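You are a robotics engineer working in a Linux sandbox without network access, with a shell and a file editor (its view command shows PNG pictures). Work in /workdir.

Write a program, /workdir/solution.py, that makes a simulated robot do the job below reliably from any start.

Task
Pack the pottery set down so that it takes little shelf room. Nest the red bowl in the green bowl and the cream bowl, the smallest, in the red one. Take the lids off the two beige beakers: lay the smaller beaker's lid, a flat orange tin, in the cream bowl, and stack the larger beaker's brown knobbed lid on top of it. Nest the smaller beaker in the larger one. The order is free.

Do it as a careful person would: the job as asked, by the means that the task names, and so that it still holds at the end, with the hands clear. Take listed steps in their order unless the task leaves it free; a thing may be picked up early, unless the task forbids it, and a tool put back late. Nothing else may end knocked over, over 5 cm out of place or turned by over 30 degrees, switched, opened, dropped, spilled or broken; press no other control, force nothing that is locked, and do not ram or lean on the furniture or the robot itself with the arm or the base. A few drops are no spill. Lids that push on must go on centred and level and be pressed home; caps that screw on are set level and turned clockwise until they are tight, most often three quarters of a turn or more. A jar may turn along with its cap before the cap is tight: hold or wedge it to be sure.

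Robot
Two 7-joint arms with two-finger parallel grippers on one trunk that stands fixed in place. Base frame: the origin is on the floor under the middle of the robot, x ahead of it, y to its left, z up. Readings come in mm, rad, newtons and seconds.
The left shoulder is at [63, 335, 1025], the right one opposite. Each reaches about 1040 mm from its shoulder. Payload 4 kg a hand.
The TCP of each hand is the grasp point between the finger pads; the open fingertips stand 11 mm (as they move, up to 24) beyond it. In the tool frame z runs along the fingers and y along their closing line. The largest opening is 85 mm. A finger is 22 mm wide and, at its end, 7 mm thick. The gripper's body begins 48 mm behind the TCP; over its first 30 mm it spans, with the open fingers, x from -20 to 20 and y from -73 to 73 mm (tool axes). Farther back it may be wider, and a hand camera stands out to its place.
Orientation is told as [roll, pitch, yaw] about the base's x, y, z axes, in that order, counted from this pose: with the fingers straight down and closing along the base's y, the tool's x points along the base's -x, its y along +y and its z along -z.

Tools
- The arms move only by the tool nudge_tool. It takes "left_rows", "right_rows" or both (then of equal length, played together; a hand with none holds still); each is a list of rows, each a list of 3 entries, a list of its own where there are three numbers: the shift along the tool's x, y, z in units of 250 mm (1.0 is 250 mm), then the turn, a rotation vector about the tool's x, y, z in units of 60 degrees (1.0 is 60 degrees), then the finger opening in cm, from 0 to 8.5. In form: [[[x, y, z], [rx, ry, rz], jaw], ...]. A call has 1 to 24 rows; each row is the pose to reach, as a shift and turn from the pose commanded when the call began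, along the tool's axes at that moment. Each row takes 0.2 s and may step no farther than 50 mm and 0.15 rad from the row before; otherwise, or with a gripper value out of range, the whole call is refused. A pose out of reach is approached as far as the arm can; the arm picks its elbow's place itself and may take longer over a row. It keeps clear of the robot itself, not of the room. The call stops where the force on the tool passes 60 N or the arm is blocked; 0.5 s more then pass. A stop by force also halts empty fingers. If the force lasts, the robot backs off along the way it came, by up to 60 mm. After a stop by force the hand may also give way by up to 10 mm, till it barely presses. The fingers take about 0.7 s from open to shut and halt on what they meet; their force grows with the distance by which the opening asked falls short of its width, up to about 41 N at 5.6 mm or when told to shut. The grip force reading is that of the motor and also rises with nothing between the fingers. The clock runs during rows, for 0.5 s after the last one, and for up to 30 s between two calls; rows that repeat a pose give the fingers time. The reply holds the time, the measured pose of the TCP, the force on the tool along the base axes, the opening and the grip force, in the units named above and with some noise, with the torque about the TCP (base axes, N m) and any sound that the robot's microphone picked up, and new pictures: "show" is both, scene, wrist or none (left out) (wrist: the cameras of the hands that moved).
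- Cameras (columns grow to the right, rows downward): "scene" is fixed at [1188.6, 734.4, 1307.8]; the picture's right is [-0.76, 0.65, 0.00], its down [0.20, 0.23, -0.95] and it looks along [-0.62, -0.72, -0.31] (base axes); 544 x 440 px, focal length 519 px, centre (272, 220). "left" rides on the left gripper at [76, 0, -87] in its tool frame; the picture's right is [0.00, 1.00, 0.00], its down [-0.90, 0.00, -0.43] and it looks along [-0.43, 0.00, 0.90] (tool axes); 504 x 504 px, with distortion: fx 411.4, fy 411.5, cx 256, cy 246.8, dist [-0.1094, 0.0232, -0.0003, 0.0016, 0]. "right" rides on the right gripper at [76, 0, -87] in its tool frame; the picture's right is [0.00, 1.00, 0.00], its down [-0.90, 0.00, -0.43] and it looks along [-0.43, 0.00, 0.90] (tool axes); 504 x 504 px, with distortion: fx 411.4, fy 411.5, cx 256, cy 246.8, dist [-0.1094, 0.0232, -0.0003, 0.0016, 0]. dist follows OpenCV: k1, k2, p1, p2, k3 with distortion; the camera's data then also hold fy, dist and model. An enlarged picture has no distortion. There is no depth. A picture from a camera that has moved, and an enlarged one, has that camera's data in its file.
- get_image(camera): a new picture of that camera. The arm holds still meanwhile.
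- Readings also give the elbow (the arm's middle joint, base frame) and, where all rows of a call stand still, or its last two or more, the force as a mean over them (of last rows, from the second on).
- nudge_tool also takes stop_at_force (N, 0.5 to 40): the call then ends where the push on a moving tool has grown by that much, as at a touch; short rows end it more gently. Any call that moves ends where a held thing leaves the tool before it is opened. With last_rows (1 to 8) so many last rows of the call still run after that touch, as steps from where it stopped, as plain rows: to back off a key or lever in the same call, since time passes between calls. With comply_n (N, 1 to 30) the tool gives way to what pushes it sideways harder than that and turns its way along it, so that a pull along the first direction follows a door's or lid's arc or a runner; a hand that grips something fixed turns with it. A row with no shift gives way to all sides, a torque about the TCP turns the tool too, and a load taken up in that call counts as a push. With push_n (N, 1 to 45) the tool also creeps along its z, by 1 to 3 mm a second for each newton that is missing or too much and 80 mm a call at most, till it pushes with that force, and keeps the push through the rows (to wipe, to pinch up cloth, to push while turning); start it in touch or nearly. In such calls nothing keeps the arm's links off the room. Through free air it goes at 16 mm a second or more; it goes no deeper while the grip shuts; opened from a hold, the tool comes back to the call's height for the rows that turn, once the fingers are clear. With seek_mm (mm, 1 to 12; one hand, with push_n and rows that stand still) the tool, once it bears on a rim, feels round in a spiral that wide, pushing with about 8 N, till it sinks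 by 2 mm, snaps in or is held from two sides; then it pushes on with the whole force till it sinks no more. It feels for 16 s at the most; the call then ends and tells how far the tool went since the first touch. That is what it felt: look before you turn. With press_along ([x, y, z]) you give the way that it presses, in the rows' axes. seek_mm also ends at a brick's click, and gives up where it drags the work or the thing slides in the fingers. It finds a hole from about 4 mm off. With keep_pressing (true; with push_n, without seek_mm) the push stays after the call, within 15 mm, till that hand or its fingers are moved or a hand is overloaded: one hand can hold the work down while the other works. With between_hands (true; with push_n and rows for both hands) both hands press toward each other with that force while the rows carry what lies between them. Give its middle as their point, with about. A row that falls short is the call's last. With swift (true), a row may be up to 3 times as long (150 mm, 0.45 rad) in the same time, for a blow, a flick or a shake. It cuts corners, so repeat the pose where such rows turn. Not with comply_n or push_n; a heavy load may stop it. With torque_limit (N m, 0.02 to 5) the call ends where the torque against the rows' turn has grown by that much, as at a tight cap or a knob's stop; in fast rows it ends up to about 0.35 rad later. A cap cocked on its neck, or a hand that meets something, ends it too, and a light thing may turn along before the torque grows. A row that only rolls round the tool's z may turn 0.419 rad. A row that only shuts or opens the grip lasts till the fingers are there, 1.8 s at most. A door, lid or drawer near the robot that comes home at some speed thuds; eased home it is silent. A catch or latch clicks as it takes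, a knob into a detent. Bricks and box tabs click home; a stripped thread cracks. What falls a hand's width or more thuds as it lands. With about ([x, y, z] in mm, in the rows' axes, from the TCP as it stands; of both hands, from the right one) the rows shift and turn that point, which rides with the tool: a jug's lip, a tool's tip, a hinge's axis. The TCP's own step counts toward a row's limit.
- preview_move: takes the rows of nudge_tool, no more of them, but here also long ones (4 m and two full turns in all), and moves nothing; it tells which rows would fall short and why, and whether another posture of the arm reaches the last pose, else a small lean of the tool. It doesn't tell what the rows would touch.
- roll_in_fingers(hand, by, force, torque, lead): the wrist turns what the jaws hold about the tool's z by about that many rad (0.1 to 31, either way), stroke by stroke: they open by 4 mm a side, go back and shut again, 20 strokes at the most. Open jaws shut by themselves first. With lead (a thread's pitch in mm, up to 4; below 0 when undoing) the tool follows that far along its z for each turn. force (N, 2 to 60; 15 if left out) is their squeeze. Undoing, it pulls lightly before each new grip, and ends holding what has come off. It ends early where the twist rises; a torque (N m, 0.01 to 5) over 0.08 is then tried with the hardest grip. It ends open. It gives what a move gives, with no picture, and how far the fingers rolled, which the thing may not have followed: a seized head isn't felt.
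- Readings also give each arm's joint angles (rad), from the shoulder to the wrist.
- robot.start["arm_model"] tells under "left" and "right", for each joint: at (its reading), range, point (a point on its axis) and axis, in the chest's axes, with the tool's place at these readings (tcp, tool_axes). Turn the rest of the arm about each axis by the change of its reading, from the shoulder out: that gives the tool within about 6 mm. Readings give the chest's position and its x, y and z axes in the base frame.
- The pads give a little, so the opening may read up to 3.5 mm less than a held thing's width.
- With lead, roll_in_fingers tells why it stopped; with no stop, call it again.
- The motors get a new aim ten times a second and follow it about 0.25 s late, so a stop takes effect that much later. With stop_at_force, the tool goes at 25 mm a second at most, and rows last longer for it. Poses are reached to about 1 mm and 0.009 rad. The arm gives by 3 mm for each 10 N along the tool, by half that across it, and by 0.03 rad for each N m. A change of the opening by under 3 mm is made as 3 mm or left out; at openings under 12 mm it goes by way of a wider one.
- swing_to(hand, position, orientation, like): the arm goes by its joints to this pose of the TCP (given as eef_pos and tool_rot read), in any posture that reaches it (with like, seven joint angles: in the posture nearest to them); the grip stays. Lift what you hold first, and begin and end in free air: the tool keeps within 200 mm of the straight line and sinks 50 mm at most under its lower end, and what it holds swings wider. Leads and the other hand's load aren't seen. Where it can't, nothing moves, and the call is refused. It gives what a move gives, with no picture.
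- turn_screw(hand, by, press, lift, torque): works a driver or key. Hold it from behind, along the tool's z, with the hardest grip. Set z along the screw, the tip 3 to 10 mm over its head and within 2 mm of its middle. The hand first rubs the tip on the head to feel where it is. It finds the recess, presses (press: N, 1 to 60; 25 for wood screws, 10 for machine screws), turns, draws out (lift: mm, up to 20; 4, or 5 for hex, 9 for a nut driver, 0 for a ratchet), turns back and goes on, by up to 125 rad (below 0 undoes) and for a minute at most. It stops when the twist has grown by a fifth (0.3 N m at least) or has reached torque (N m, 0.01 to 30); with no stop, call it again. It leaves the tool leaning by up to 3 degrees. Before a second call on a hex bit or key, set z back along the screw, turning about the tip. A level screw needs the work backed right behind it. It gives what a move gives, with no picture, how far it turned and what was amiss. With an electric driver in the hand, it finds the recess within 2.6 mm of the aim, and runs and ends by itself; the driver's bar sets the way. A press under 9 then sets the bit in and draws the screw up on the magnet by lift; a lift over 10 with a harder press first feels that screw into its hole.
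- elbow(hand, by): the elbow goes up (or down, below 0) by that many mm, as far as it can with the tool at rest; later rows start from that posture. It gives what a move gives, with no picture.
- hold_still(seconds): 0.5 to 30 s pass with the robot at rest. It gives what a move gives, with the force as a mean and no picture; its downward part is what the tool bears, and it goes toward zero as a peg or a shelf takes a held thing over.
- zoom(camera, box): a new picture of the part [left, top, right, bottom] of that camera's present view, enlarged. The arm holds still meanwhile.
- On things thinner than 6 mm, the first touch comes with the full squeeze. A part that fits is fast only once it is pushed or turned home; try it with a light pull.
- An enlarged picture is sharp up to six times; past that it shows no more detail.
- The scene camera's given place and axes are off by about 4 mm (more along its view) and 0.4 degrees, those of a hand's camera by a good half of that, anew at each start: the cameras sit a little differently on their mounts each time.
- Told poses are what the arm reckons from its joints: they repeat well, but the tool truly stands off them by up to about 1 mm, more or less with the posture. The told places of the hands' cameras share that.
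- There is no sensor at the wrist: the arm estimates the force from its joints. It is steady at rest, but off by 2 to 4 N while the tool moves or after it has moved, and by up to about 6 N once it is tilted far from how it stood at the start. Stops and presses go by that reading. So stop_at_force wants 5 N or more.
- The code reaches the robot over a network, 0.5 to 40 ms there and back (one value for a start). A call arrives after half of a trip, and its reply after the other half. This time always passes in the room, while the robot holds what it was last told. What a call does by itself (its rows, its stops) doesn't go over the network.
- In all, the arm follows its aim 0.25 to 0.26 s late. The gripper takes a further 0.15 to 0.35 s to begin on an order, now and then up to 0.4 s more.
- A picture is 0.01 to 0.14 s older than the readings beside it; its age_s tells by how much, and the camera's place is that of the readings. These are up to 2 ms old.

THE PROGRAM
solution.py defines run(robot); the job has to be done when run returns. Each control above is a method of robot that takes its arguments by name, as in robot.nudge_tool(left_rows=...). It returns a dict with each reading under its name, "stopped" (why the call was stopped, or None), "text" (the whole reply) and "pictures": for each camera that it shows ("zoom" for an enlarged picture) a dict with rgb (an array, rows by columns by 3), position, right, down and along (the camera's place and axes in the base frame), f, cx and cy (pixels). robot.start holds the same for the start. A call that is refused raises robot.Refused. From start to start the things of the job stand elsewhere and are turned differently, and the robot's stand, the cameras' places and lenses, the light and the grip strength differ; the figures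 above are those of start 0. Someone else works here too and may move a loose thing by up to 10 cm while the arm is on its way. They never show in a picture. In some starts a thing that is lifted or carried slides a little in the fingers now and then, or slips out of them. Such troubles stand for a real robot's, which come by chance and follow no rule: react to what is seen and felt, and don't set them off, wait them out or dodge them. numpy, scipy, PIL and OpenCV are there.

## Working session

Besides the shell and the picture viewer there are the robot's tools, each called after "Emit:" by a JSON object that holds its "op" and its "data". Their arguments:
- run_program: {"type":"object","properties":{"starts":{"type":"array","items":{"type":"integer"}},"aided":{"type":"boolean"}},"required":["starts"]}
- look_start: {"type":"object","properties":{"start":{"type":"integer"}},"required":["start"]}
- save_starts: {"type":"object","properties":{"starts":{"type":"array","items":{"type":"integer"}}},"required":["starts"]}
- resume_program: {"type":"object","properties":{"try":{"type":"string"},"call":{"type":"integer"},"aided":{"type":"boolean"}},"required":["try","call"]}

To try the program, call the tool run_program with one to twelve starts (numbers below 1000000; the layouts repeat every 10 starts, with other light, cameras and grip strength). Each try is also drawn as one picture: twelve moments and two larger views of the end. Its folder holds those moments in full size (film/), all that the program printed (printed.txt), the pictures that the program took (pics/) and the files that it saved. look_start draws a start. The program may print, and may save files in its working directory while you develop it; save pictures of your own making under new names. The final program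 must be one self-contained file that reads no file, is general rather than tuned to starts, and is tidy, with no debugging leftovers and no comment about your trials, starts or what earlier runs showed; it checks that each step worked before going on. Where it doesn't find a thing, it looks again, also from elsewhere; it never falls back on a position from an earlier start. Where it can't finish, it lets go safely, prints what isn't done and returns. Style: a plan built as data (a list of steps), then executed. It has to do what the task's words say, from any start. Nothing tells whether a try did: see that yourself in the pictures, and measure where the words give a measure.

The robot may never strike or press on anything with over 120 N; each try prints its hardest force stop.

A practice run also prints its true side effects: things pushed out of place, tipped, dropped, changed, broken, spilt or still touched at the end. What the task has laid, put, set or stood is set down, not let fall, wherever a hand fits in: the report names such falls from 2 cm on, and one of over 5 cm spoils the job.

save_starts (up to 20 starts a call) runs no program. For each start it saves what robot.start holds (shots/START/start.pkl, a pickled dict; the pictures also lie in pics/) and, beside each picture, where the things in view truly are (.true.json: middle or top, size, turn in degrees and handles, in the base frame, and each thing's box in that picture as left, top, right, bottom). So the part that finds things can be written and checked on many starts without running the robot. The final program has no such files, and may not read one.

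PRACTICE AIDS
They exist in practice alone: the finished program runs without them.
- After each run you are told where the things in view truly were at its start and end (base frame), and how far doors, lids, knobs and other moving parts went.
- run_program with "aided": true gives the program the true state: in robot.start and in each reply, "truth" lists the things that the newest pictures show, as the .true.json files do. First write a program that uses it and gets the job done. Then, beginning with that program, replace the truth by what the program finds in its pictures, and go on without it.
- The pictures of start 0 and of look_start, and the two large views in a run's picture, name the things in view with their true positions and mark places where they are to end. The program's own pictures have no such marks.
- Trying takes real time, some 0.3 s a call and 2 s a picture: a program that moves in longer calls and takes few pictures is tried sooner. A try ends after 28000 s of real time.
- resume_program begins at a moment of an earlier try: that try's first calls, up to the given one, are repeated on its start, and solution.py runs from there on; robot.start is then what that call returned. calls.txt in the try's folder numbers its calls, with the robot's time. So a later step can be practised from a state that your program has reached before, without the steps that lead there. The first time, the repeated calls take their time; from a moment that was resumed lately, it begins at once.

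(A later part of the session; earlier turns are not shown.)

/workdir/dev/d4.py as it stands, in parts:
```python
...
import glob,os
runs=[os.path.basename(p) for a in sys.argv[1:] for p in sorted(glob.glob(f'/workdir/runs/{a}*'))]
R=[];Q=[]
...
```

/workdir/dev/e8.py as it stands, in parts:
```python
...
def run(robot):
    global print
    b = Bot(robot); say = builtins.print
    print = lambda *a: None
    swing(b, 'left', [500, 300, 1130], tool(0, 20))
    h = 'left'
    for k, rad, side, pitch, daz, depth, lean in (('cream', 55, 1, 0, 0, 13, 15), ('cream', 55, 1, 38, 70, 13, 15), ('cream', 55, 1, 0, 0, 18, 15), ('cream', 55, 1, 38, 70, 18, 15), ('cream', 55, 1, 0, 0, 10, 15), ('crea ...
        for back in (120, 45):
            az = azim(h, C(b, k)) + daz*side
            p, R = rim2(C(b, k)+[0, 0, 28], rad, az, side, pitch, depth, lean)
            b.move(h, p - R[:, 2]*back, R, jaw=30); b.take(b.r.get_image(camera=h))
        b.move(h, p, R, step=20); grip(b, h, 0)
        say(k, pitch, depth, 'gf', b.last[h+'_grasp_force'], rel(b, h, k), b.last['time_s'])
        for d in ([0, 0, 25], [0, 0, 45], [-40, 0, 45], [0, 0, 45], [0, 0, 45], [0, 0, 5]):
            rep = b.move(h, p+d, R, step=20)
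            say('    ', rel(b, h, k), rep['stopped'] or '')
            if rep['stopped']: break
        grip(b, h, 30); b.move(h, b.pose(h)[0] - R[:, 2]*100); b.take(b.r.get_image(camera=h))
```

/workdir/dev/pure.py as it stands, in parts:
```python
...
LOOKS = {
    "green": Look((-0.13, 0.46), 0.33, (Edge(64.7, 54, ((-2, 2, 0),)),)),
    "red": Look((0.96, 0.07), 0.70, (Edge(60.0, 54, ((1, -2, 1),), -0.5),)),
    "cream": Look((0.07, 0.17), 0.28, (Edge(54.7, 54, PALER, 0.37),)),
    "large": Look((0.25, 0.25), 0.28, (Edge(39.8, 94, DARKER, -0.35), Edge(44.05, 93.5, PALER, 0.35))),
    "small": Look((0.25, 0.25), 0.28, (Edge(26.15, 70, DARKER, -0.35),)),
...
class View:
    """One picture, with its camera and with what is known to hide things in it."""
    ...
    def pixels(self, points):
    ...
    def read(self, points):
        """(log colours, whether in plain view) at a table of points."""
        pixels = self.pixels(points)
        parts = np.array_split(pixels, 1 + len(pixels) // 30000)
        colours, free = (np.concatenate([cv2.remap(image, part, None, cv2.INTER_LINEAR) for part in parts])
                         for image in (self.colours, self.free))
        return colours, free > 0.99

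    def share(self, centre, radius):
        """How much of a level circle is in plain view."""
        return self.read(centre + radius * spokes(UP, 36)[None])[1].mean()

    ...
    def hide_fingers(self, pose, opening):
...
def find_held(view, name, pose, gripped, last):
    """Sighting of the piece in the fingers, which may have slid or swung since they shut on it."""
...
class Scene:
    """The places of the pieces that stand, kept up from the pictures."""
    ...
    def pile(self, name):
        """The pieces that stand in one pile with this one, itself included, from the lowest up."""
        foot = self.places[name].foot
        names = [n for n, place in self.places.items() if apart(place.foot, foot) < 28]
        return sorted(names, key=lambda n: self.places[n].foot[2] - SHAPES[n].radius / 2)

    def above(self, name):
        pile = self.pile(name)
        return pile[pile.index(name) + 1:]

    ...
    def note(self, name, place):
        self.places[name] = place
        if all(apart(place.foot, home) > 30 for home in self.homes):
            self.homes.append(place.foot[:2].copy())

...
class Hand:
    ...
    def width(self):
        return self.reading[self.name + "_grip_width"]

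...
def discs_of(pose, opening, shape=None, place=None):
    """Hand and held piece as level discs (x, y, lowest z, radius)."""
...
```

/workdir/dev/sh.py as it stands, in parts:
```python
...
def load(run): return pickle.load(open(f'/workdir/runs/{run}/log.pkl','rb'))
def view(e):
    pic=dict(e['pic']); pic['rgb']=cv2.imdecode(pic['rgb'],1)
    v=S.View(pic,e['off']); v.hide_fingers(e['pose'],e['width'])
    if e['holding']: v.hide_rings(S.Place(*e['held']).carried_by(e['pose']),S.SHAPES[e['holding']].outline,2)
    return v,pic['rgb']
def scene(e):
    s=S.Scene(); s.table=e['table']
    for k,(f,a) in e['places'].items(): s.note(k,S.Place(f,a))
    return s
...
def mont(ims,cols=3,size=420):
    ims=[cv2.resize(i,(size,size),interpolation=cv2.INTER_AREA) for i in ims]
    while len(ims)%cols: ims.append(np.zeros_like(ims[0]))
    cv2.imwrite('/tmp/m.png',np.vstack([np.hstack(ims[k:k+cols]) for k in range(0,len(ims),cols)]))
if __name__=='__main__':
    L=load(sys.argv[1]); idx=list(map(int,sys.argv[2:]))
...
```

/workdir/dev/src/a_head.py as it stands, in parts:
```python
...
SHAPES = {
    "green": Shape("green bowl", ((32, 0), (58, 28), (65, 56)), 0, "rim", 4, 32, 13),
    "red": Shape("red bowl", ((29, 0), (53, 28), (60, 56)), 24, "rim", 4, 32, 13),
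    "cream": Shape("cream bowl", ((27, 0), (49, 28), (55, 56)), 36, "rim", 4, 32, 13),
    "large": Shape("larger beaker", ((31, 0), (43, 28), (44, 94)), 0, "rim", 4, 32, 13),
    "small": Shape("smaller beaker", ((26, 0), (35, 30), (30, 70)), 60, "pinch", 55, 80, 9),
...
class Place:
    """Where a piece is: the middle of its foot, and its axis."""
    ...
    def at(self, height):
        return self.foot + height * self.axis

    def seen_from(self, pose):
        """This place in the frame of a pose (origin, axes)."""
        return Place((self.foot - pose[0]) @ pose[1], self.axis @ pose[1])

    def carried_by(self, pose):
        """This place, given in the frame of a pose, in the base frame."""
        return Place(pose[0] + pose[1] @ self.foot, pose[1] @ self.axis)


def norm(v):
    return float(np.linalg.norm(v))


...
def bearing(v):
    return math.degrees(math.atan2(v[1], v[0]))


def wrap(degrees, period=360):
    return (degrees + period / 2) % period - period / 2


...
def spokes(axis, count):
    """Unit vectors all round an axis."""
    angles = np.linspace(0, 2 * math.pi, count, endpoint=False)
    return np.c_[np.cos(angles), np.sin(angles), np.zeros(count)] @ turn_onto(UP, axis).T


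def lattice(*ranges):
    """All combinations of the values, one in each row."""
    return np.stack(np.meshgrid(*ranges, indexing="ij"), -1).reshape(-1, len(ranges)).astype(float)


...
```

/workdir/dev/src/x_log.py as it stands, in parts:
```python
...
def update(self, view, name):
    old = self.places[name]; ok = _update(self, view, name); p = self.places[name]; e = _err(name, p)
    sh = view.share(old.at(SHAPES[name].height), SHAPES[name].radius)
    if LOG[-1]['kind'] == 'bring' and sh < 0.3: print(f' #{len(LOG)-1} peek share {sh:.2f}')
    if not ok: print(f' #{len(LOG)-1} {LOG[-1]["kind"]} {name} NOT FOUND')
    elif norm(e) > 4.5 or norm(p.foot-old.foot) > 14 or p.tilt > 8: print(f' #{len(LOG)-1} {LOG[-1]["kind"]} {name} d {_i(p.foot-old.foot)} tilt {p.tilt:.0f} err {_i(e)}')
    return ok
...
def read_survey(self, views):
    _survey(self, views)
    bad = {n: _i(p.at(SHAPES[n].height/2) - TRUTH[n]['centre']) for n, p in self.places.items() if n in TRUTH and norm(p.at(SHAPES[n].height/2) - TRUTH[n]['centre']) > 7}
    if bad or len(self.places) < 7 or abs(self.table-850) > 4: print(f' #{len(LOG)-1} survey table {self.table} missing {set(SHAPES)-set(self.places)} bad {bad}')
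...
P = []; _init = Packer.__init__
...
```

View /tmp/m.png

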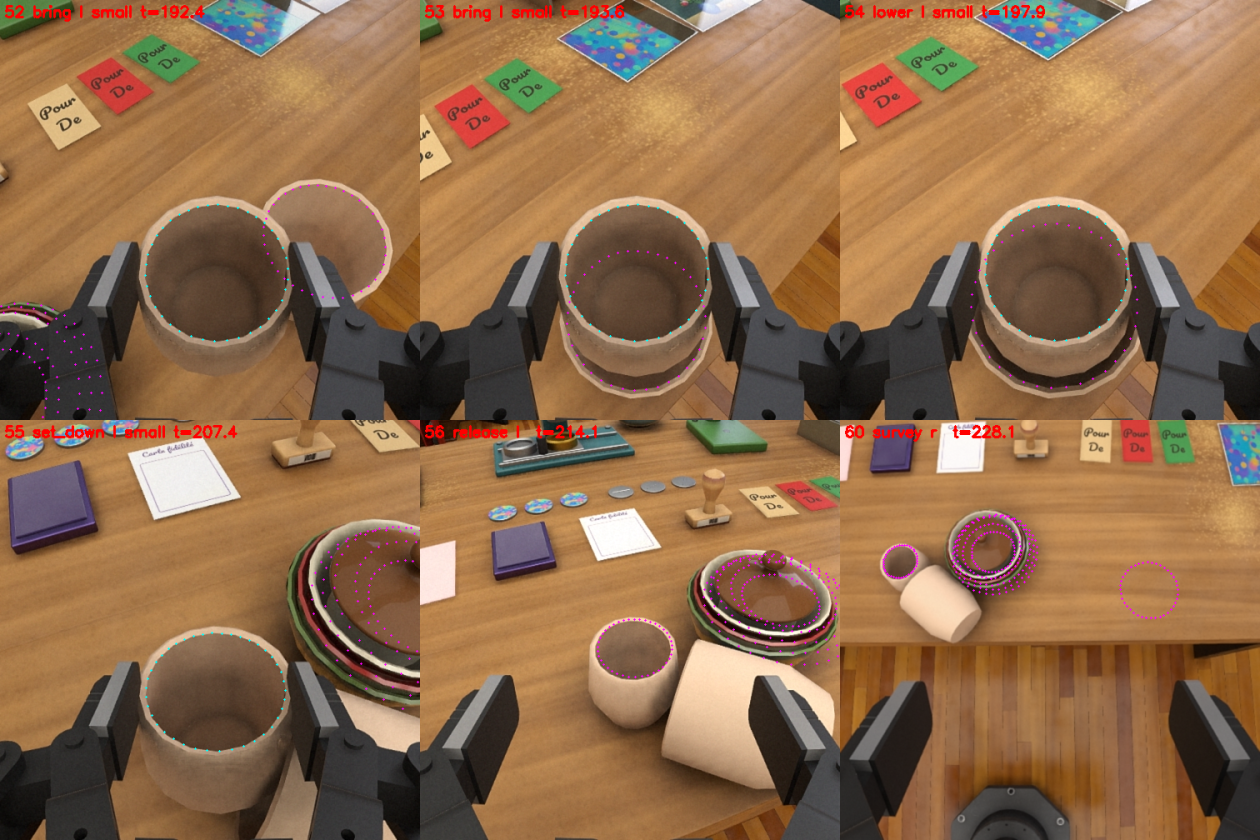

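```bash
cd /workdir/dev; cat > d5.py <<'E'
from sh import *
import glob,os
runs=[os.path.basename(p) for a in sys.argv[2:] for p in sorted(glob.glob(f'/workdir/runs/{a}*'))]
n=sys.argv[1]; o={'small':'large','tin':'cream','lid':'tin'}[n]; ves={'small':'large','tin':'cream','lid':'cream'}[n]
for r in runs:
    L=load(r); M=pickle.load(open(f'/workdir/runs/{r}/moves.pkl','rb'))
    for i,e in enumerate(L):
        if e['kind']=='lower' and e['holding']==n:
            T=e['truth']; tcp,ax=e['pose']; mv=[m for m in M if m['n']==i][-1]; nx=[m for m in M if m['n']==i+1]
            tips=S.discs_of((tcp,ax),e['width'])[:2,2].min()-3.3*abs(ax[2,0]); top=T[ves]['centre'][2]+S.SHAPES[ves].height/2
            T2=L[i+1]['truth']
            print(r[4:],i,'pitch %.0f'%np.degrees(np.arccos(-ax[2,2])),'tips %.1f'%(tips-top),'stop' if mv['stopped'] else '    ','Fz',round(mv['force'][2]),'rel',round(S.wrap(T[n]['yaw']-T[ves]['yaw'],60 if n=='small' else 45)),'jaw-ves',round(S.wrap(S.bearing(ax[:,1])-T[ves]['yaw'],60 if n=='small' else 45)),'w',e['width'],'->',nx[0]['grip_width'],round(nx[0]['grasp_force']),'Fz up',round(nx[1]['force'][2]),'fall',T[n]['centre'][2]-T2[n]['centre'][2],'tilt',T2[n]['tilt'],'ves moved',np.subtract(T2[ves]['centre'],T[ves]['centre']))
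E
python3 d5.py small 016 017; python3 d5.py tin 016 017
```

```text
start9 78 pitch 35 tips 34.3 stop Fz 2 rel 24 jaw-ves -13 w 56.5 -> 56.2 22 Fz up 0 fall 39.0 tilt 0 ves moved [-1.  0.  0.]
start9 79 pitch 35 tips -4.9      Fz 3 rel -13 jaw-ves 9 w 56.2 -> 62.3 0 Fz up 0 fall 21.0 tilt 1 ves moved [-2.  2.  0.]
start11 60 pitch 46 tips 35.0 stop Fz 4 rel -26 jaw-ves 12 w 56.1 -> 56.1 20 Fz up 2 fall 38.0 tilt 1 ves moved [0. 1. 0.]
start11 61 pitch 46 tips -3.8      Fz 8 rel -6 jaw-ves -28 w 56.1 -> 62.7 0 Fz up 4 fall 22.0 tilt 1 ves moved [-3. -3.  0.]
start12 42 pitch 35 tips -4.7      Fz 1 rel -12 jaw-ves 7 w 57.3 -> 63.1 0 Fz up -1 fall 21.0 tilt 0 ves moved [-1.  1.  0.]
start13 54 pitch 36 tips 36.7 stop Fz 2 rel -27 jaw-ves 4 w 54.7 -> 54.7 39 Fz up 0 fall 40.0 tilt 0 ves moved [-1.  1.  0.]
start13 55 pitch 35 tips -3.8      Fz 1 rel -6 jaw-ves 25 w 54.7 -> 60.5 0 Fz up -1 fall 20.0 tilt 1 ves moved [-2.  1.  0.]
start14 42 pitch 40 tips -4.0      Fz 2 rel 8 jaw-ves -30 w 56.0 -> 62.1 0 Fz up -1 fall 21.0 tilt 1 ves moved [-5.  1.  0.]
start15 54 pitch 56 tips 33.8 stop Fz 1 rel 24 jaw-ves 4 w 56.6 -> 56.6 39 Fz up -1 fall 40.0 tilt 14 ves moved [ -1. 303.  -7.]
start16 48 pitch 35 tips 31.4 stop Fz 0 rel 18 jaw-ves -9 w 55.1 -> 55.1 25 Fz up -2 fall -1.0 tilt 0 ves moved [0. 1. 0.]
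start16 49 pitch 35 tips 32.8 stop Fz 1 rel -22 jaw-ves 11 w 55.1 -> 55.1 26 Fz up -3 fall 37.0 tilt 0 ves moved [ 0. -1.  0.]
start16 50 pitch 35 tips -4.6      Fz -1 rel -2 jaw-ves -29 w 55.1 -> 61.6 0 Fz up -3 fall 22.0 tilt 1 ves moved [-2.  4.  0.]
start17 42 pitch 40 tips 32.5 stop Fz -1 rel -20 jaw-ves 13 w 55.2 -> 55.2 34 Fz up -2 fall 37.0 tilt 0 ves moved [ 0. -1.  0.]
start17 43 pitch 40 tips -4.1      Fz 4 rel 4 jaw-ves -24 w 55.2 -> 61.2 0 Fz up 0 fall 23.0 tilt 1 ves moved [-2. -1.  0.]
start18 52 pitch 55 tips -4.7      Fz -2 rel -10 jaw-ves 20 w 55.5 -> 61.7 0 Fz up -1 fall 23.0 tilt 0 ves moved [-3.  2.  0.]
start19 48 pitch 36 tips 34.7 stop Fz 0 rel 24 jaw-ves -13 w 55.6 -> 55.6 29 Fz up -3 fall 39.0 tilt 1 ves moved [-1.  0.  0.]
start19 49 pitch 35 tips -4.5      Fz 1 rel -12 jaw-ves 11 w 55.6 -> 61.9 0 Fz up -1 fall 22.0 tilt 1 ves moved [-2.  2.  0.]
start9 62 pitch 35 tips -4.5      Fz 2 rel -2 jaw-ves 11 w 69.1 -> 75.6 0 Fz up 0 fall 9.0 tilt 1 ves moved [ 0. -1.  0.]
start11 44 pitch 35 tips -5.5      Fz -1 rel -15 jaw-ves -18 w 70.0 -> 75.9 0 Fz up 1 fall 13.0 tilt 4 ves moved [-1. -1.  0.]
start12 26 pitch 40 tips -4.0      Fz 1 rel 18 jaw-ves 15 w 70.0 -> 76.0 0 Fz up 0 fall 12.0 tilt 8 ves moved [1. 0. 0.]
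start13 32 pitch 25 tips -5.2      Fz -1 rel 0 jaw-ves 2 w 70.1 -> 76.8 0 Fz up -2 fall 9.0 tilt 2 ves moved [1. 0. 0.]
start14 26 pitch 40 tips -4.9      Fz -2 rel 10 jaw-ves -12 w 70.1 -> 76.8 0 Fz up -1 fall 11.0 tilt 1 ves moved [0. 0. 0.]
start15 26 pitch 56 tips -4.6      Fz 0 rel -22 jaw-ves 3 w 69.9 -> 75.6 0 Fz up 1 fall 12.0 tilt 10 ves moved [0. 1. 0.]
start16 32 pitch 40 tips -5.3      Fz 0 rel 8 jaw-ves -19 w 69.7 -> 75.9 0 Fz up -4 fall 11.0 tilt 0 ves moved [0. 0. 0.]
start17 26 pitch 45 tips -5.2      Fz 0 rel -15 jaw-ves -12 w 70.0 -> 76.0 0 Fz up 2 fall 13.0 tilt 1 ves moved [0. 0. 0.]
start18 32 pitch 40 tips -4.8      Fz -2 rel -7 jaw-ves -10 w 70.1 -> 76.0 0 Fz up -2 fall 14.0 tilt 1 ves moved [1. 0. 0.]
start19 32 pitch 35 tips -5.8      Fz -1 rel -17 jaw-ves 5 w 70.0 -> 75.9 0 Fz up -1 fall 11.0 tilt 4 ves moved [1. 1. 0.]
```

Emit:
{"op": "save_starts", "data": {"starts": [20,21,22,23,24,25,26,27,28,29,30,31,32,33,34,35,36,37,38,39]}}

```text
shots/20: start.pkl, pics/000_scene.true.json, pics/000_right.true.json, pics/000_left.true.json
shots/21: start.pkl, pics/000_scene.true.json, pics/000_right.true.json, pics/000_left.true.json
shots/22: start.pkl, pics/000_scene.true.json, pics/000_right.true.json, pics/000_left.true.json
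shots/23: start.pkl, pics/000_scene.true.json, pics/000_right.true.json, pics/000_left.true.json
shots/24: start.pkl, pics/000_scene.true.json, pics/000_right.true.json, pics/000_left.true.json
shots/25: start.pkl, pics/000_scene.true.json, pics/000_right.true.json, pics/000_left.true.json
shots/26: start.pkl, pics/000_scene.true.json, pics/000_right.true.json, pics/000_left.true.json
shots/27: start.pkl, pics/000_scene.true.json, pics/000_right.true.json, pics/000_left.true.json
shots/28: start.pkl, pics/000_scene.true.json, pics/000_right.true.json, pics/000_left.true.json
shots/29: start.pkl, pics/000_scene.true.json, pics/000_right.true.json, pics/000_left.true.json
shots/30: start.pkl, pics/000_scene.true.json, pics/000_right.true.json, pics/000_left.true.json
shots/31: start.pkl, pics/000_scene.true.json, pics/000_right.true.json, pics/000_left.true.json
shots/32: start.pkl, pics/000_scene.true.json, pics/000_right.true.json, pics/000_left.true.json
shots/33: start.pkl, pics/000_scene.true.json, pics/000_right.true.json, pics/000_left.true.json
shots/34: start.pkl, pics/000_scene.true.json, pics/000_right.true.json, pics/000_left.true.json
shots/35: start.pkl, pics/000_scene.true.json, pics/000_right.true.json, pics/000_left.true.json
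shots/36: start.pkl, pics/000_scene.true.json, pics/000_right.true.json, pics/000_left.true.json
shots/37: start.pkl, pics/000_scene.true.json, pics/000_right.true.json, pics/000_left.true.json
shots/38: start.pkl, pics/000_scene.true.json, pics/000_right.true.json, pics/000_left.true.json
shots/39: start.pkl, pics/000_scene.true.json, pics/000_right.true.json, pics/000_left.true.json
```

```bash
cd /workdir/dev; cat > d6.py <<'E'
from sh import *
import glob,os
runs=[os.path.basename(p) for a in sys.argv[1:] for p in sorted(glob.glob(f'/workdir/runs/{a}*'))]
for r in runs:
    L=load(r); out={}
    for e in L[:4]:
        v,rgb=view(e)
        for n in S.SHAPES:
            if n in('small','large') or n not in e['now']: continue
            t=e['now'][n]; c=np.array(t['centre'])-S.SHAPES[n].height/2*S.UP+S.LOOKS[n].edges[0].height*S.UP
            col,free=v.read(c+(S.LOOKS[n].edges[0].radius-6)*S.spokes(S.UP,48)[None])
            if free.mean()>0.7: out.setdefault(n,[]).append(np.median(col[free],axis=0))
        col,free=v.read(S.lattice(np.arange(600,850,10),np.arange(-600,700,10),[850])[None])
        out.setdefault('table',[]).append(np.median(col[free],axis=0))
    print(r[4:].ljust(8),' '.join(f"{n[:3]} {m[0]-m[1]:5.2f},{m[1]-m[2]:4.2f},{np.exp(m[0])-12:3.0f}" for n in('table','tin','lid','cream','green','red') for m in [np.mean(out.get(n,[np.zeros(3)]),axis=0)]))
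E
python3 d6.py 015 017
```

```text
start0   tab  0.31,0.41,168 tin  0.53,0.73,228 lid  0.37,0.39,125 cre  0.08,0.16,195 gre -0.18,0.47,103 red  0.97,0.06,135
start2   tab  0.29,0.40,157 tin  0.52,0.72,228 lid  0.41,0.41,107 cre  0.04,0.12,195 gre -0.20,0.52, 90 red  0.99,0.05,133
start3   tab  0.34,0.49,199 tin  0.43,0.71,241 lid  0.45,0.51,120 cre  0.01,0.20,254 gre -0.12,0.59,115 red  1.00,0.16,206
start4   tab  0.32,0.46,168 tin  0.54,0.81,239 lid  0.40,0.51,111 cre  0.07,0.17,238 gre -0.17,0.57, 92 red  0.95,0.12,165
start5   tab  0.32,0.46,182 tin  0.40,0.61,246 lid  0.41,0.52,138 cre  0.07,0.17,244 gre -0.15,0.57,113 red  1.02,0.11,174
start6   tab  0.29,0.42,198 tin  0.37,0.63,254 lid  0.38,0.44,143 cre  0.04,0.14,248 gre -0.19,0.50,116 red  0.99,0.07,180
start7   tab  0.31,0.50,153 tin  0.54,0.84,213 lid  0.43,0.51,111 cre  0.04,0.21,195 gre -0.19,0.64, 81 red  1.01,0.15,136
start8   tab  0.29,0.40,161 tin  0.47,0.70,254 lid  0.38,0.41,109 cre  0.05,0.13,217 gre -0.19,0.47,101 red  0.98,0.06,149
start9   tab  0.27,0.38,163 tin  0.50,0.72,235 lid  0.33,0.38,102 cre  0.06,0.12,213 gre -0.25,0.49, 84 red  1.00,0.04,154
start10  tab  0.33,0.49,200 tin  0.33,0.54,246 lid  0.44,0.50,142 cre  0.09,0.22,239 gre -0.09,0.56,128 red  1.04,0.17,173
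start11  tab  0.34,0.48,159 tin  0.55,0.78,231 lid  0.42,0.47,112 cre  0.08,0.18,238 gre -0.14,0.59, 86 red  0.99,0.11,142
start12  tab  0.31,0.43,162 tin  0.53,0.75,232 lid  0.41,0.42,121 cre  0.06,0.15,198 gre -0.18,0.55, 99 red  0.99,0.07,144
start13  tab  0.29,0.47,179 tin  0.48,0.70,252 lid  0.38,0.42,125 cre  0.06,0.21,227 gre -0.19,0.58,100 red  0.92,0.13,163
start14  tab  0.33,0.40,173 tin  0.53,0.73,246 lid  0.45,0.40,145 cre  0.08,0.15,209 gre -0.15,0.50, 98 red  0.94,0.08,147
start15  tab  0.31,0.44,168 tin  0.46,0.70,242 lid  0.42,0.45,133 cre  0.06,0.16,221 gre -0.18,0.54,105 red  1.00,0.09,163
start16  tab  0.37,0.51,168 tin  0.54,0.86,237 lid  0.45,0.53,133 cre  0.12,0.22,191 gre -0.12,0.62, 96 red  1.06,0.17,153
start17  tab  0.27,0.43,181 tin  0.43,0.64,247 lid  0.36,0.43,137 cre  0.05,0.16,208 gre -0.19,0.55, 99 red  0.88,0.10,150
start18  tab  0.27,0.45,146 tin  0.46,0.73,226 lid  0.33,0.41,101 cre  0.00,0.15,186 gre -0.23,0.52, 78 red  0.91,0.08,125
start19  tab  0.34,0.47,162 tin  0.57,0.81,249 lid  0.46,0.50,110 cre  0.08,0.17,216 gre -0.11,0.60, 91 red  1.00,0.12,152
```

Emit:
{"op": "save_starts", "data": {"starts": [40,41,42,43,44,45,46,47,48,49,50,51,52,53,54,55,56,57,58,59]}}

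```text
shots/40: start.pkl, pics/000_scene.true.json, pics/000_right.true.json, pics/000_left.true.json
shots/41: start.pkl, pics/000_scene.true.json, pics/000_right.true.json, pics/000_left.true.json
shots/42: start.pkl, pics/000_scene.true.json, pics/000_right.true.json, pics/000_left.true.json
shots/43: start.pkl, pics/000_scene.true.json, pics/000_right.true.json, pics/000_left.true.json
shots/44: start.pkl, pics/000_scene.true.json, pics/000_right.true.json, pics/000_left.true.json
shots/45: start.pkl, pics/000_scene.true.json, pics/000_right.true.json, pics/000_left.true.json
shots/46: start.pkl, pics/000_scene.true.json, pics/000_right.true.json, pics/000_left.true.json
shots/47: start.pkl, pics/000_scene.true.json, pics/000_right.true.json, pics/000_left.true.json
shots/48: start.pkl, pics/000_scene.true.json, pics/000_right.true.json, pics/000_left.true.json
shots/49: start.pkl, pics/000_scene.true.json, pics/000_right.true.json, pics/000_left.true.json
shots/50: start.pkl, pics/000_scene.true.json, pics/000_right.true.json, pics/000_left.true.json
shots/51: start.pkl, pics/000_scene.true.json, pics/000_right.true.json, pics/000_left.true.json
shots/52: start.pkl, pics/000_scene.true.json, pics/000_right.true.json, pics/000_left.true.json
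shots/53: start.pkl, pics/000_scene.true.json, pics/000_right.true.json, pics/000_left.true.json
shots/54: start.pkl, pics/000_scene.true.json, pics/000_right.true.json, pics/000_left.true.json
shots/55: start.pkl, pics/000_scene.true.json, pics/000_right.true.json, pics/000_left.true.json
shots/56: start.pkl, pics/000_scene.true.json, pics/000_right.true.json, pics/000_left.true.json
shots/57: start.pkl, pics/000_scene.true.json, pics/000_right.true.json, pics/000_left.true.json
shots/58: start.pkl, pics/000_scene.true.json, pics/000_right.true.json, pics/000_left.true.json
shots/59: start.pkl, pics/000_scene.true.json, pics/000_right.true.json, pics/000_left.true.json
```

Emit:
{"op": "save_starts", "data": {"starts": [60,61,62,63,64,65,66,67,68,69,70,71,72,73,74,75,76,77,78,79]}}

```text
shots/60: start.pkl, pics/000_scene.true.json, pics/000_right.true.json, pics/000_left.true.json
shots/61: start.pkl, pics/000_scene.true.json, pics/000_right.true.json, pics/000_left.true.json
shots/62: start.pkl, pics/000_scene.true.json, pics/000_right.true.json, pics/000_left.true.json
shots/63: start.pkl, pics/000_scene.true.json, pics/000_right.true.json, pics/000_left.true.json
shots/64: start.pkl, pics/000_scene.true.json, pics/000_right.true.json, pics/000_left.true.json
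shots/65: start.pkl, pics/000_scene.true.json, pics/000_right.true.json, pics/000_left.true.json
shots/66: start.pkl, pics/000_scene.true.json, pics/000_right.true.json, pics/000_left.true.json
shots/67: start.pkl, pics/000_scene.true.json, pics/000_right.true.json, pics/000_left.true.json
shots/68: start.pkl, pics/000_scene.true.json, pics/000_right.true.json, pics/000_left.true.json
shots/69: start.pkl, pics/000_scene.true.json, pics/000_right.true.json, pics/000_left.true.json
shots/70: start.pkl, pics/000_scene.true.json, pics/000_right.true.json, pics/000_left.true.json
shots/71: start.pkl, pics/000_scene.true.json, pics/000_right.true.json, pics/000_left.true.json
shots/72: start.pkl, pics/000_scene.true.json, pics/000_right.true.json, pics/000_left.true.json
shots/73: start.pkl, pics/000_scene.true.json, pics/000_right.true.json, pics/000_left.true.json
shots/74: start.pkl, pics/000_scene.true.json, pics/000_right.true.json, pics/000_left.true.json
shots/75: start.pkl, pics/000_scene.true.json, pics/000_right.true.json, pics/000_left.true.json
shots/76: start.pkl, pics/000_scene.true.json, pics/000_right.true.json, pics/000_left.true.json
shots/77: start.pkl, pics/000_scene.true.json, pics/000_right.true.json, pics/000_left.true.json
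shots/78: start.pkl, pics/000_scene.true.json, pics/000_right.true.json, pics/000_left.true.json
shots/79: start.pkl, pics/000_scene.true.json, pics/000_right.true.json, pics/000_left.true.json
```

Emit:
{"op": "save_starts", "data": {"starts": [80,81,82,83,84,85,86,87,88,89,90,91,92,93,94,95,96,97,98,99]}}

```text
shots/80: start.pkl, pics/000_scene.true.json, pics/000_right.true.json, pics/000_left.true.json
shots/81: start.pkl, pics/000_scene.true.json, pics/000_right.true.json, pics/000_left.true.json
shots/82: start.pkl, pics/000_scene.true.json, pics/000_right.true.json, pics/000_left.true.json
shots/83: start.pkl, pics/000_scene.true.json, pics/000_right.true.json, pics/000_left.true.json
shots/84: start.pkl, pics/000_scene.true.json, pics/000_right.true.json, pics/000_left.true.json
shots/85: start.pkl, pics/000_scene.true.json, pics/000_right.true.json, pics/000_left.true.json
shots/86: start.pkl, pics/000_scene.true.json, pics/000_right.true.json, pics/000_left.true.json
shots/87: start.pkl, pics/000_scene.true.json, pics/000_right.true.json, pics/000_left.true.json
shots/88: start.pkl, pics/000_scene.true.json, pics/000_right.true.json, pics/000_left.true.json
shots/89: start.pkl, pics/000_scene.true.json, pics/000_right.true.json, pics/000_left.true.json
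shots/90: start.pkl, pics/000_scene.true.json, pics/000_right.true.json, pics/000_left.true.json
shots/91: start.pkl, pics/000_scene.true.json, pics/000_right.true.json, pics/000_left.true.json
shots/92: start.pkl, pics/000_scene.true.json, pics/000_right.true.json, pics/000_left.true.json
shots/93: start.pkl, pics/000_scene.true.json, pics/000_right.true.json, pics/000_left.true.json
shots/94: start.pkl, pics/000_scene.true.json, pics/000_right.true.json, pics/000_left.true.json
shots/95: start.pkl, pics/000_scene.true.json, pics/000_right.true.json, pics/000_left.true.json
shots/96: start.pkl, pics/000_scene.true.json, pics/000_right.true.json, pics/000_left.true.json
shots/97: start.pkl, pics/000_scene.true.json, pics/000_right.true.json, pics/000_left.true.json
shots/98: start.pkl, pics/000_scene.true.json, pics/000_right.true.json, pics/000_left.true.json
shots/99: start.pkl, pics/000_scene.true.json, pics/000_right.true.json, pics/000_left.true.json
```

```bash
cd /workdir/dev; cat > d7.py <<'E'
from sh import *
rows=[]
for k in range(100):
    s=pickle.load(open(f'/workdir/shots/{k}/start.pkl','rb'))
    for h in('left','right'):
        p=s['pictures'][h]; v=S.View(p)
        col,free=v.read(S.lattice(np.arange(600,760,10),np.arange(-400,400,10),[850])[None])
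        m=np.median(col[free],axis=0); g=np.float32(p['rgb'][...,1])
        noise=np.median(np.abs(g-cv2.GaussianBlur(g,(0,0),1.5))); 
        rows.append((k,h[0],np.exp(m[0])-12,m[0]-m[1],m[1]-m[2],noise,np.exp(m[1])-12))
for j,nm in((2,'R'),(6,'G'),(3,'r/g'),(4,'g/b'),(5,'noise')):
    o=sorted(rows,key=lambda r:r[j]); f=lambda r:f'{r[0]}{r[1]}:{r[j]:.2f}'
    print(nm,'low',*map(f,o[:7]),'| high',*map(f,o[-9:]))
print([r for r in rows if r[0] in(10,18,6)])
o=sorted(rows,key=lambda r:r[6]); sel=o[:3]+o[-6:]
mont([np.ascontiguousarray(pickle.load(open(f'/workdir/shots/{r[0]}/start.pkl','rb'))['pictures']['left' if r[1]=='l' else 'right']['rgb'][...,::-1]) for r in sel],3,330)
E
python3 d7.py
```

```text
R low 34l:36.50 24l:38.21 94l:39.64 14l:39.79 69l:49.04 67r:108.36 63r:115.65 | high 54l:213.19 44l:216.82 20l:218.45 32r:219.39 32l:226.07 62r:229.38 3l:229.67 92r:232.57 52r:237.95
G low 14l:29.99 94l:30.89 24l:31.89 34l:31.93 69l:36.77 75l:71.12 25r:72.73 | high 32l:154.35 79r:155.14 43r:155.71 44l:156.43 20l:157.17 62r:165.71 52r:166.25 32r:166.80 92r:172.73
r/g low 63r:0.03 13r:0.04 73r:0.08 83r:0.10 34l:0.10 23r:0.10 24l:0.13 | high 11l:0.47 55l:0.47 80r:0.47 72l:0.47 25l:0.49 1l:0.49 71l:0.51 21l:0.52 35l:0.52
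g/b low 94l:0.08 34l:0.11 24l:0.13 14r:0.15 14l:0.18 69l:0.18 84r:0.21 | high 45r:0.61 5l:0.62 35l:0.64 5r:0.64 25r:0.64 25l:0.65 85l:0.66 35r:0.66 55r:0.69
noise low 2r:0.87 87r:0.89 59r:0.90 89l:0.90 74l:0.91 28r:0.91 3r:0.91 | high 63l:1.98 4l:1.98 27l:1.99 39l:1.99 5l:2.01 95l:2.02 31l:2.03 34l:2.07 40l:2.12
[(6, 'l', np.float32(205.40117), np.float32(0.34259224), np.float32(0.30824518), np.float32(1.231842), np.float32(142.3391)), (6, 'r', np.float32(167.80896), np.float32(0.31884956), np.float32(0.29797792), np.float32(1.9174805), np.float32(118.7184)), (10, 'l', np.float32(209.18947), np.float32(0.31971836), np.float32(0.4448514), np.float32(1.4380198), np.float32(148.66177)), (10, 'r', np.float32(187.97102), np.float32(0.36428547), np.float32(0.44821596), np.float32(1.5149231), np.float32(126.91844)), (18, 'l', np.float32(145.64786), np.float32(0.3325472), np.float32(0.33290577), np.float32(1.5598087), np.float32(101.048454)), (18, 'r', np.float32(123.45453), np.float32(0.3803935), np.float32(0.26462746), np.float32(1.1610985), np.float32(80.59568))]
```

View /tmp/m.png

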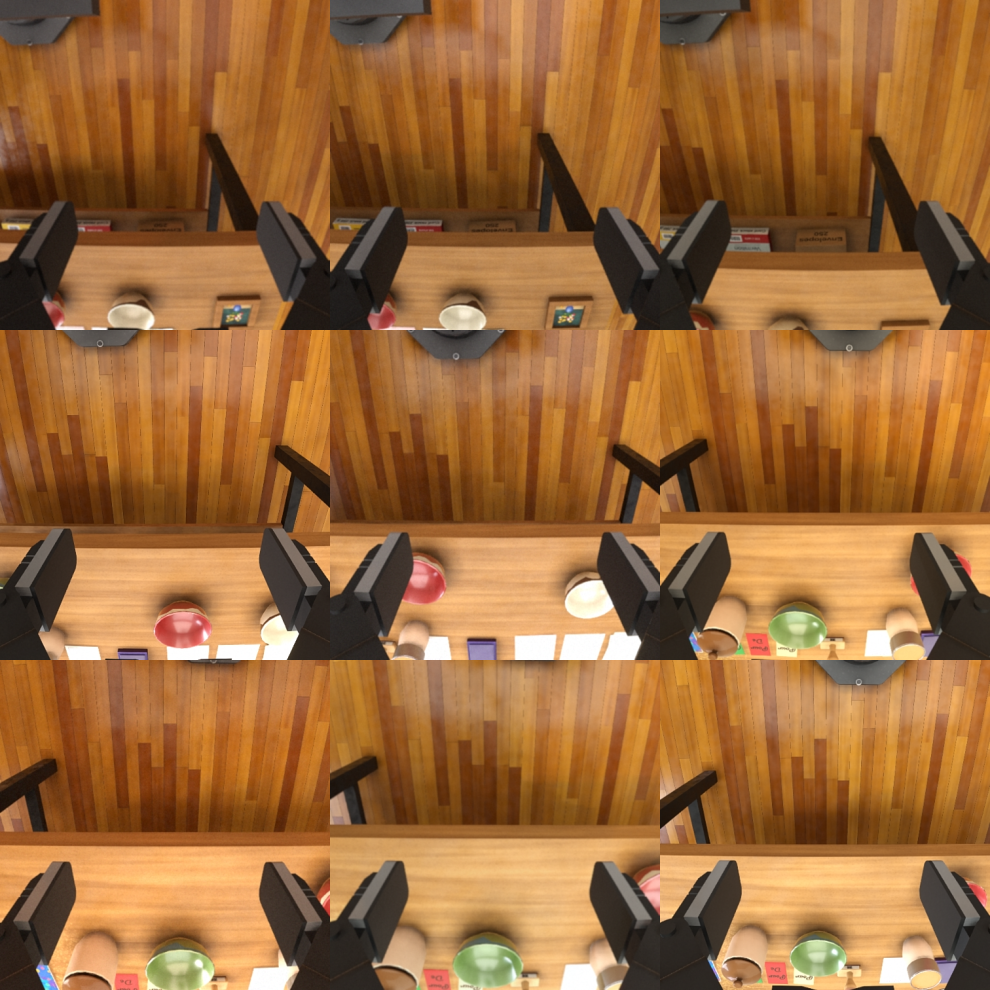

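```bash
cd /workdir/dev; cat > d7.py <<'E'
from sh import *
rows=[]
for k in range(100):
    s=pickle.load(open(f'/workdir/shots/{k}/start.pkl','rb'))
    for h in('left','right'):
        p=s['pictures'][h]; im=np.float32(p['rgb']); m=np.log(np.median(im[60:250].reshape(-1,3),axis=0)+12); g=im[...,1]
        noise=np.median(np.abs(g-cv2.GaussianBlur(g,(0,0),1.5)))
        gb=cv2.GaussianBlur(g,(0,0),0.7); sharp=np.percentile(np.hypot(*np.gradient(gb))[300:],99.7)/np.percentile(g[300:],70)
        rows.append((k,h[0],m[1],m[0]-m[1],m[1]-m[2],noise,sharp,(im[...,0]>250).mean()))
for j,nm in((2,'G'),(3,'r/g'),(4,'g/b'),(5,'noise'),(6,'sharp'),(7,'clip')):
    med=lambda r:np.median([q[j] for q in rows if q[0]%10==r[0]%10 and q[1]==r[1]])
    o=sorted(((r[j]-med(r),r) for r in rows),key=lambda x:x[0]); f=lambda x:f'{x[1][0]}{x[1][1]}:{x[0]:.2f}'
    print(nm,'low',*map(f,o[:6]),'| high',*map(f,o[-7:]),'| 10:',[f(x) for x in o if x[1][0]==10])
L=load('017_start14'); ims=[]
for i in(35,44,60):
    e=L[i]; v,rgb=view(e); sc=scene(e); sc.update(v,'lid'); p=sc.places['lid']; im=np.ascontiguousarray(rgb[...,::-1]); t=S.Place(np.array(e['truth']['lid']['centre'])-20*S.UP)
    c=v.pixels(t.foot[None])[0].astype(int); k=4; x0,y0=max(c[0]-100,0),max(c[1]-100,0); im=cv2.resize(im[y0:y0+200,x0:x0+200],None,fx=k,fy=k,interpolation=cv2.INTER_CUBIC)
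    for pl,col in((p,(255,0,255)),(t,(0,255,0))):
        for q in v.pixels(pl.at(7)+43.1*S.spokes(pl.axis,40)): cv2.circle(im,(int((q[0]-x0+.5)*k),int((q[1]-y0+.5)*k)),2,col,-1)
    ims.append(im); print(i,e['kind'],p.foot-t.foot)
mont(ims,3,500)
E
python3 d7.py
```

```text
G low 8r:-0.28 11r:-0.24 80r:-0.23 7l:-0.21 74r:-0.20 33r:-0.20 | high 48r:0.23 88r:0.23 55r:0.24 6l:0.25 92r:0.25 96r:0.26 69l:0.30 | 10: ['10r:0.06', '10l:0.11']
r/g low 49r:-0.12 81l:-0.10 91l:-0.10 91r:-0.10 9r:-0.09 87r:-0.09 | high 52l:0.07 77r:0.08 35l:0.08 16l:0.08 47r:0.09 71l:0.09 47l:0.09 | 10: ['10l:0.01', '10r:0.06']
g/b low 23l:-0.12 81r:-0.10 81l:-0.10 9l:-0.09 8l:-0.09 49r:-0.09 | high 16l:0.11 71r:0.11 47l:0.11 52r:0.12 62r:0.12 16r:0.13 71l:0.13 | 10: ['10l:0.06', '10r:0.07']
noise low 91r:-0.62 51r:-0.61 55l:-0.58 85l:-0.54 48l:-0.50 35l:-0.49 | high 56l:0.70 27l:0.70 26l:0.73 40l:0.75 6r:0.75 39l:0.76 34l:0.77 | 10: ['10l:0.07', '10r:0.09']
sharp low 14r:-0.09 81l:-0.09 0r:-0.08 70r:-0.08 76l:-0.08 20r:-0.08 | high 39l:0.08 89l:0.09 8l:0.09 42l:0.09 23l:0.09 1l:0.11 18l:0.14 | 10: ['10l:0.03', '10r:0.04']
clip low 99l:-0.02 49l:-0.02 43l:-0.02 73l:-0.02 10l:-0.02 90l:-0.02 | high 17r:0.04 92r:0.05 55r:0.07 52r:0.08 32l:0.14 55l:0.15 3l:0.16 | 10: ['10l:-0.02', '10r:0.00']
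35 release [ 0.37583929 -1.26407787  1.95723952]
44 inspect [ 0.97222857 -0.74128772  9.18083192]
60 inspect [ 0.83575513 -1.15366244 10.50148053]
```

View /tmp/m.png

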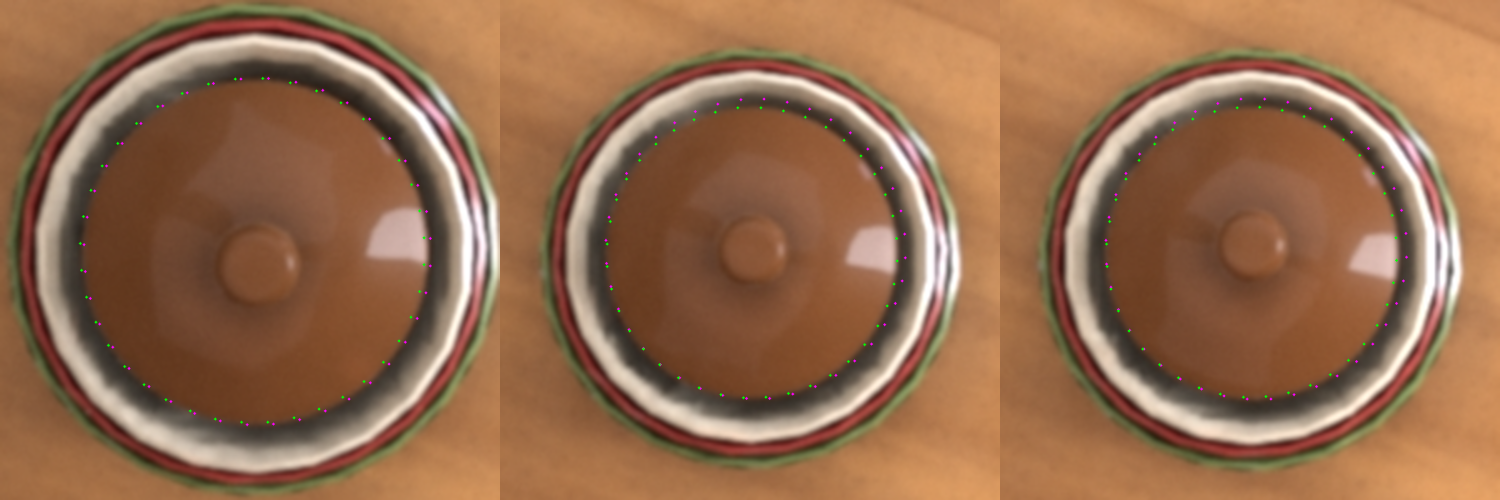

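```bash
cd /workdir/dev; cat > ev.py <<'E'
"""python3 ev.py mode runs... : mode in at, held, survey"""
from sh import *
import glob,os,multiprocessing as mp
cv2.setNumThreads(1)
def tplace(T,n): return S.Place(np.array(T[n]['centre'])-S.SHAPES[n].height/2*S.UP)
def err(T,n,p): return p.at(S.SHAPES[n].height/2)-np.array(T[n]['centre'])
def tscene(e):
    sc=S.Scene(); sc.table=850.
    for n in S.SHAPES:
        if n in e['truth'] and n!=e['holding']: sc.note(n,tplace(e['truth'],n))
    return sc
def at(r):
    out=[]; L=load(r); rng=np.random.default_rng(1)
    for i,e in enumerate(L[:85]):
        if e['kind'] not in('take','bring','release','inspect') or (e['kind']=='take' and e['holding']): continue
        v=None; sc0=tscene(e)
        for n in sc0.places:
            if n not in e['now'] or sc0.above(n) or e['now'][n]['tilt']>20: continue
            if n=='large' and 'small' in sc0.pile(n): continue
            if v is None: v,_=view(e)
            top=sc0.top(n); 
            if S.norm(top-v.origin)>270 or v.share(top,S.SHAPES[n].radius)<0.25: continue
            sc=tscene(e); sc.places[n].foot+=rng.normal(size=3)*[2,2,1]
            ok=sc.update(v,n); out.append((n+('/p' if len(sc0.pile(n))>1 else ''),r,i,err(e['truth'],n,sc.places[n]) if ok else None,v.share(top,S.SHAPES[n].radius)))
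    return out
def held(r):
    out=[]; L=load(r)
    for i,e in enumerate(L[:85]):
        n=e['holding']
        if not n or n not in e['now']: continue
        if L[i-1]['holding']!=n: last=S.Place(*e['gripped'])
        pic=dict(e['pic']); pic['rgb']=cv2.imdecode(pic['rgb'],1); v=S.View(pic,e['off']); v.hide_fingers(e['pose'],e['width'])
        s=S.find_held(v,n,e['pose'],S.Place(*e['gripped']).carried_by(e['pose']),last.carried_by(e['pose']))
        if s: last=s.place.seen_from(e['pose'])
        out.append((n,r,i,s and err(e['truth'],n,s.place),s and s.match))
    return out
def survey(r):
    out=[]; L=load(r); i=0; k=0
    while i<len(L)-3 and k<3:
        if all(e['kind']=='survey' for e in L[i:i+4]) and (i==0 or L[i-1]['kind']!='survey'):
            sc=S.Scene()
            if i:
                sc=scene(L[i])
            sc.read_survey([view(e)[0] for e in L[i:i+4]]); T=L[i+3]['truth']; k+=1
            out+=[(n,r,i,err(T,n,sc.places[n]) if n in sc.places else None,0) for n in S.SHAPES if n in T and T[n]['tilt']<30]
        i+=1
    return out
if __name__=='__main__':
    runs=[os.path.basename(os.path.dirname(p)) for a in sys.argv[2:] for p in sorted(glob.glob(f'/workdir/runs/{a}*/log.pkl'))]
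    with mp.Pool(2) as P: R=sum(P.map(globals()[sys.argv[1]],runs,1),[])
    lim={'at':4.5,'held':6,'survey':8}[sys.argv[1]]
    for n in sorted({x[0] for x in R}):
        X=[x for x in R if x[0]==n]; E=np.array([x[3] for x in X if x[3] is not None]); bad=[x for x in X if x[3] is None or S.norm(x[3])>lim]
        print(f'{n:8} n {len(X)} lost {len(X)-len(E)} mean {np.round(E.mean(0),1)} rms {np.round(np.sqrt((E**2).mean(0)),1)} bad {len(bad)}:',*[f"{x[1].replace('_start','/')}#{x[2]}"+('' if x[3] is None else '('+','.join('%.0f'%q for q in x[3])+')') for x in bad[:7]])
E
time python3 ev.py at 015 017
```

```text
cream    n 57 lost 0 mean [ 0.5 -0.1  0. ] rms [0.8 0.6 0.6] bad 0:
cream/p  n 82 lost 5 mean [0.3 0.1 0.2] rms [0.8 0.9 1. ] bad 6: 015/0#28 015/0#49(2,-0,-5) 015/2#25 017/11#43 017/14#25 017/16#31
green    n 38 lost 0 mean [-0.1  0.   0. ] rms [0.6 1.1 0.5] bad 0:
large    n 26 lost 4 mean [ 0.1 -0.2 -0.4] rms [0.7 1.1 0.9] bad 4: 015/5#41 015/8#47 017/15#53 017/18#51
lid      n 7 lost 0 mean [-0.1 -0.1  0.6] rms [0.4 0.4 1.1] bad 0:
lid/p    n 123 lost 3 mean [-0.  -0.3  0.7] rms [0.7 1.  1.4] bad 4: 015/0#12 015/8#25 017/10#43 017/14#47(1,-0,5)
red      n 62 lost 0 mean [0.  0.1 0.2] rms [0.6 0.9 0.6] bad 0:
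red/p    n 68 lost 3 mean [-0.2  0.1  0.5] rms [0.9 1.1 0.9] bad 3: 015/3#25 015/4#17 017/13#23
small    n 82 lost 4 mean [-0.1 -0.4  0.1] rms [0.8 0.8 0.9] bad 4: 017/11#42 017/11#50 017/19#30 017/19#31
small/p  n 31 lost 0 mean [ 0.4 -0.1 -1.3] rms [0.7 1.  2.1] bad 0:
tin/p    n 101 lost 0 mean [ 0.1 -0.2  0.1] rms [0.7 0.7 1.1] bad 0:
real	0m17.795s
user	0m23.835s
sys	0m1.251s
```

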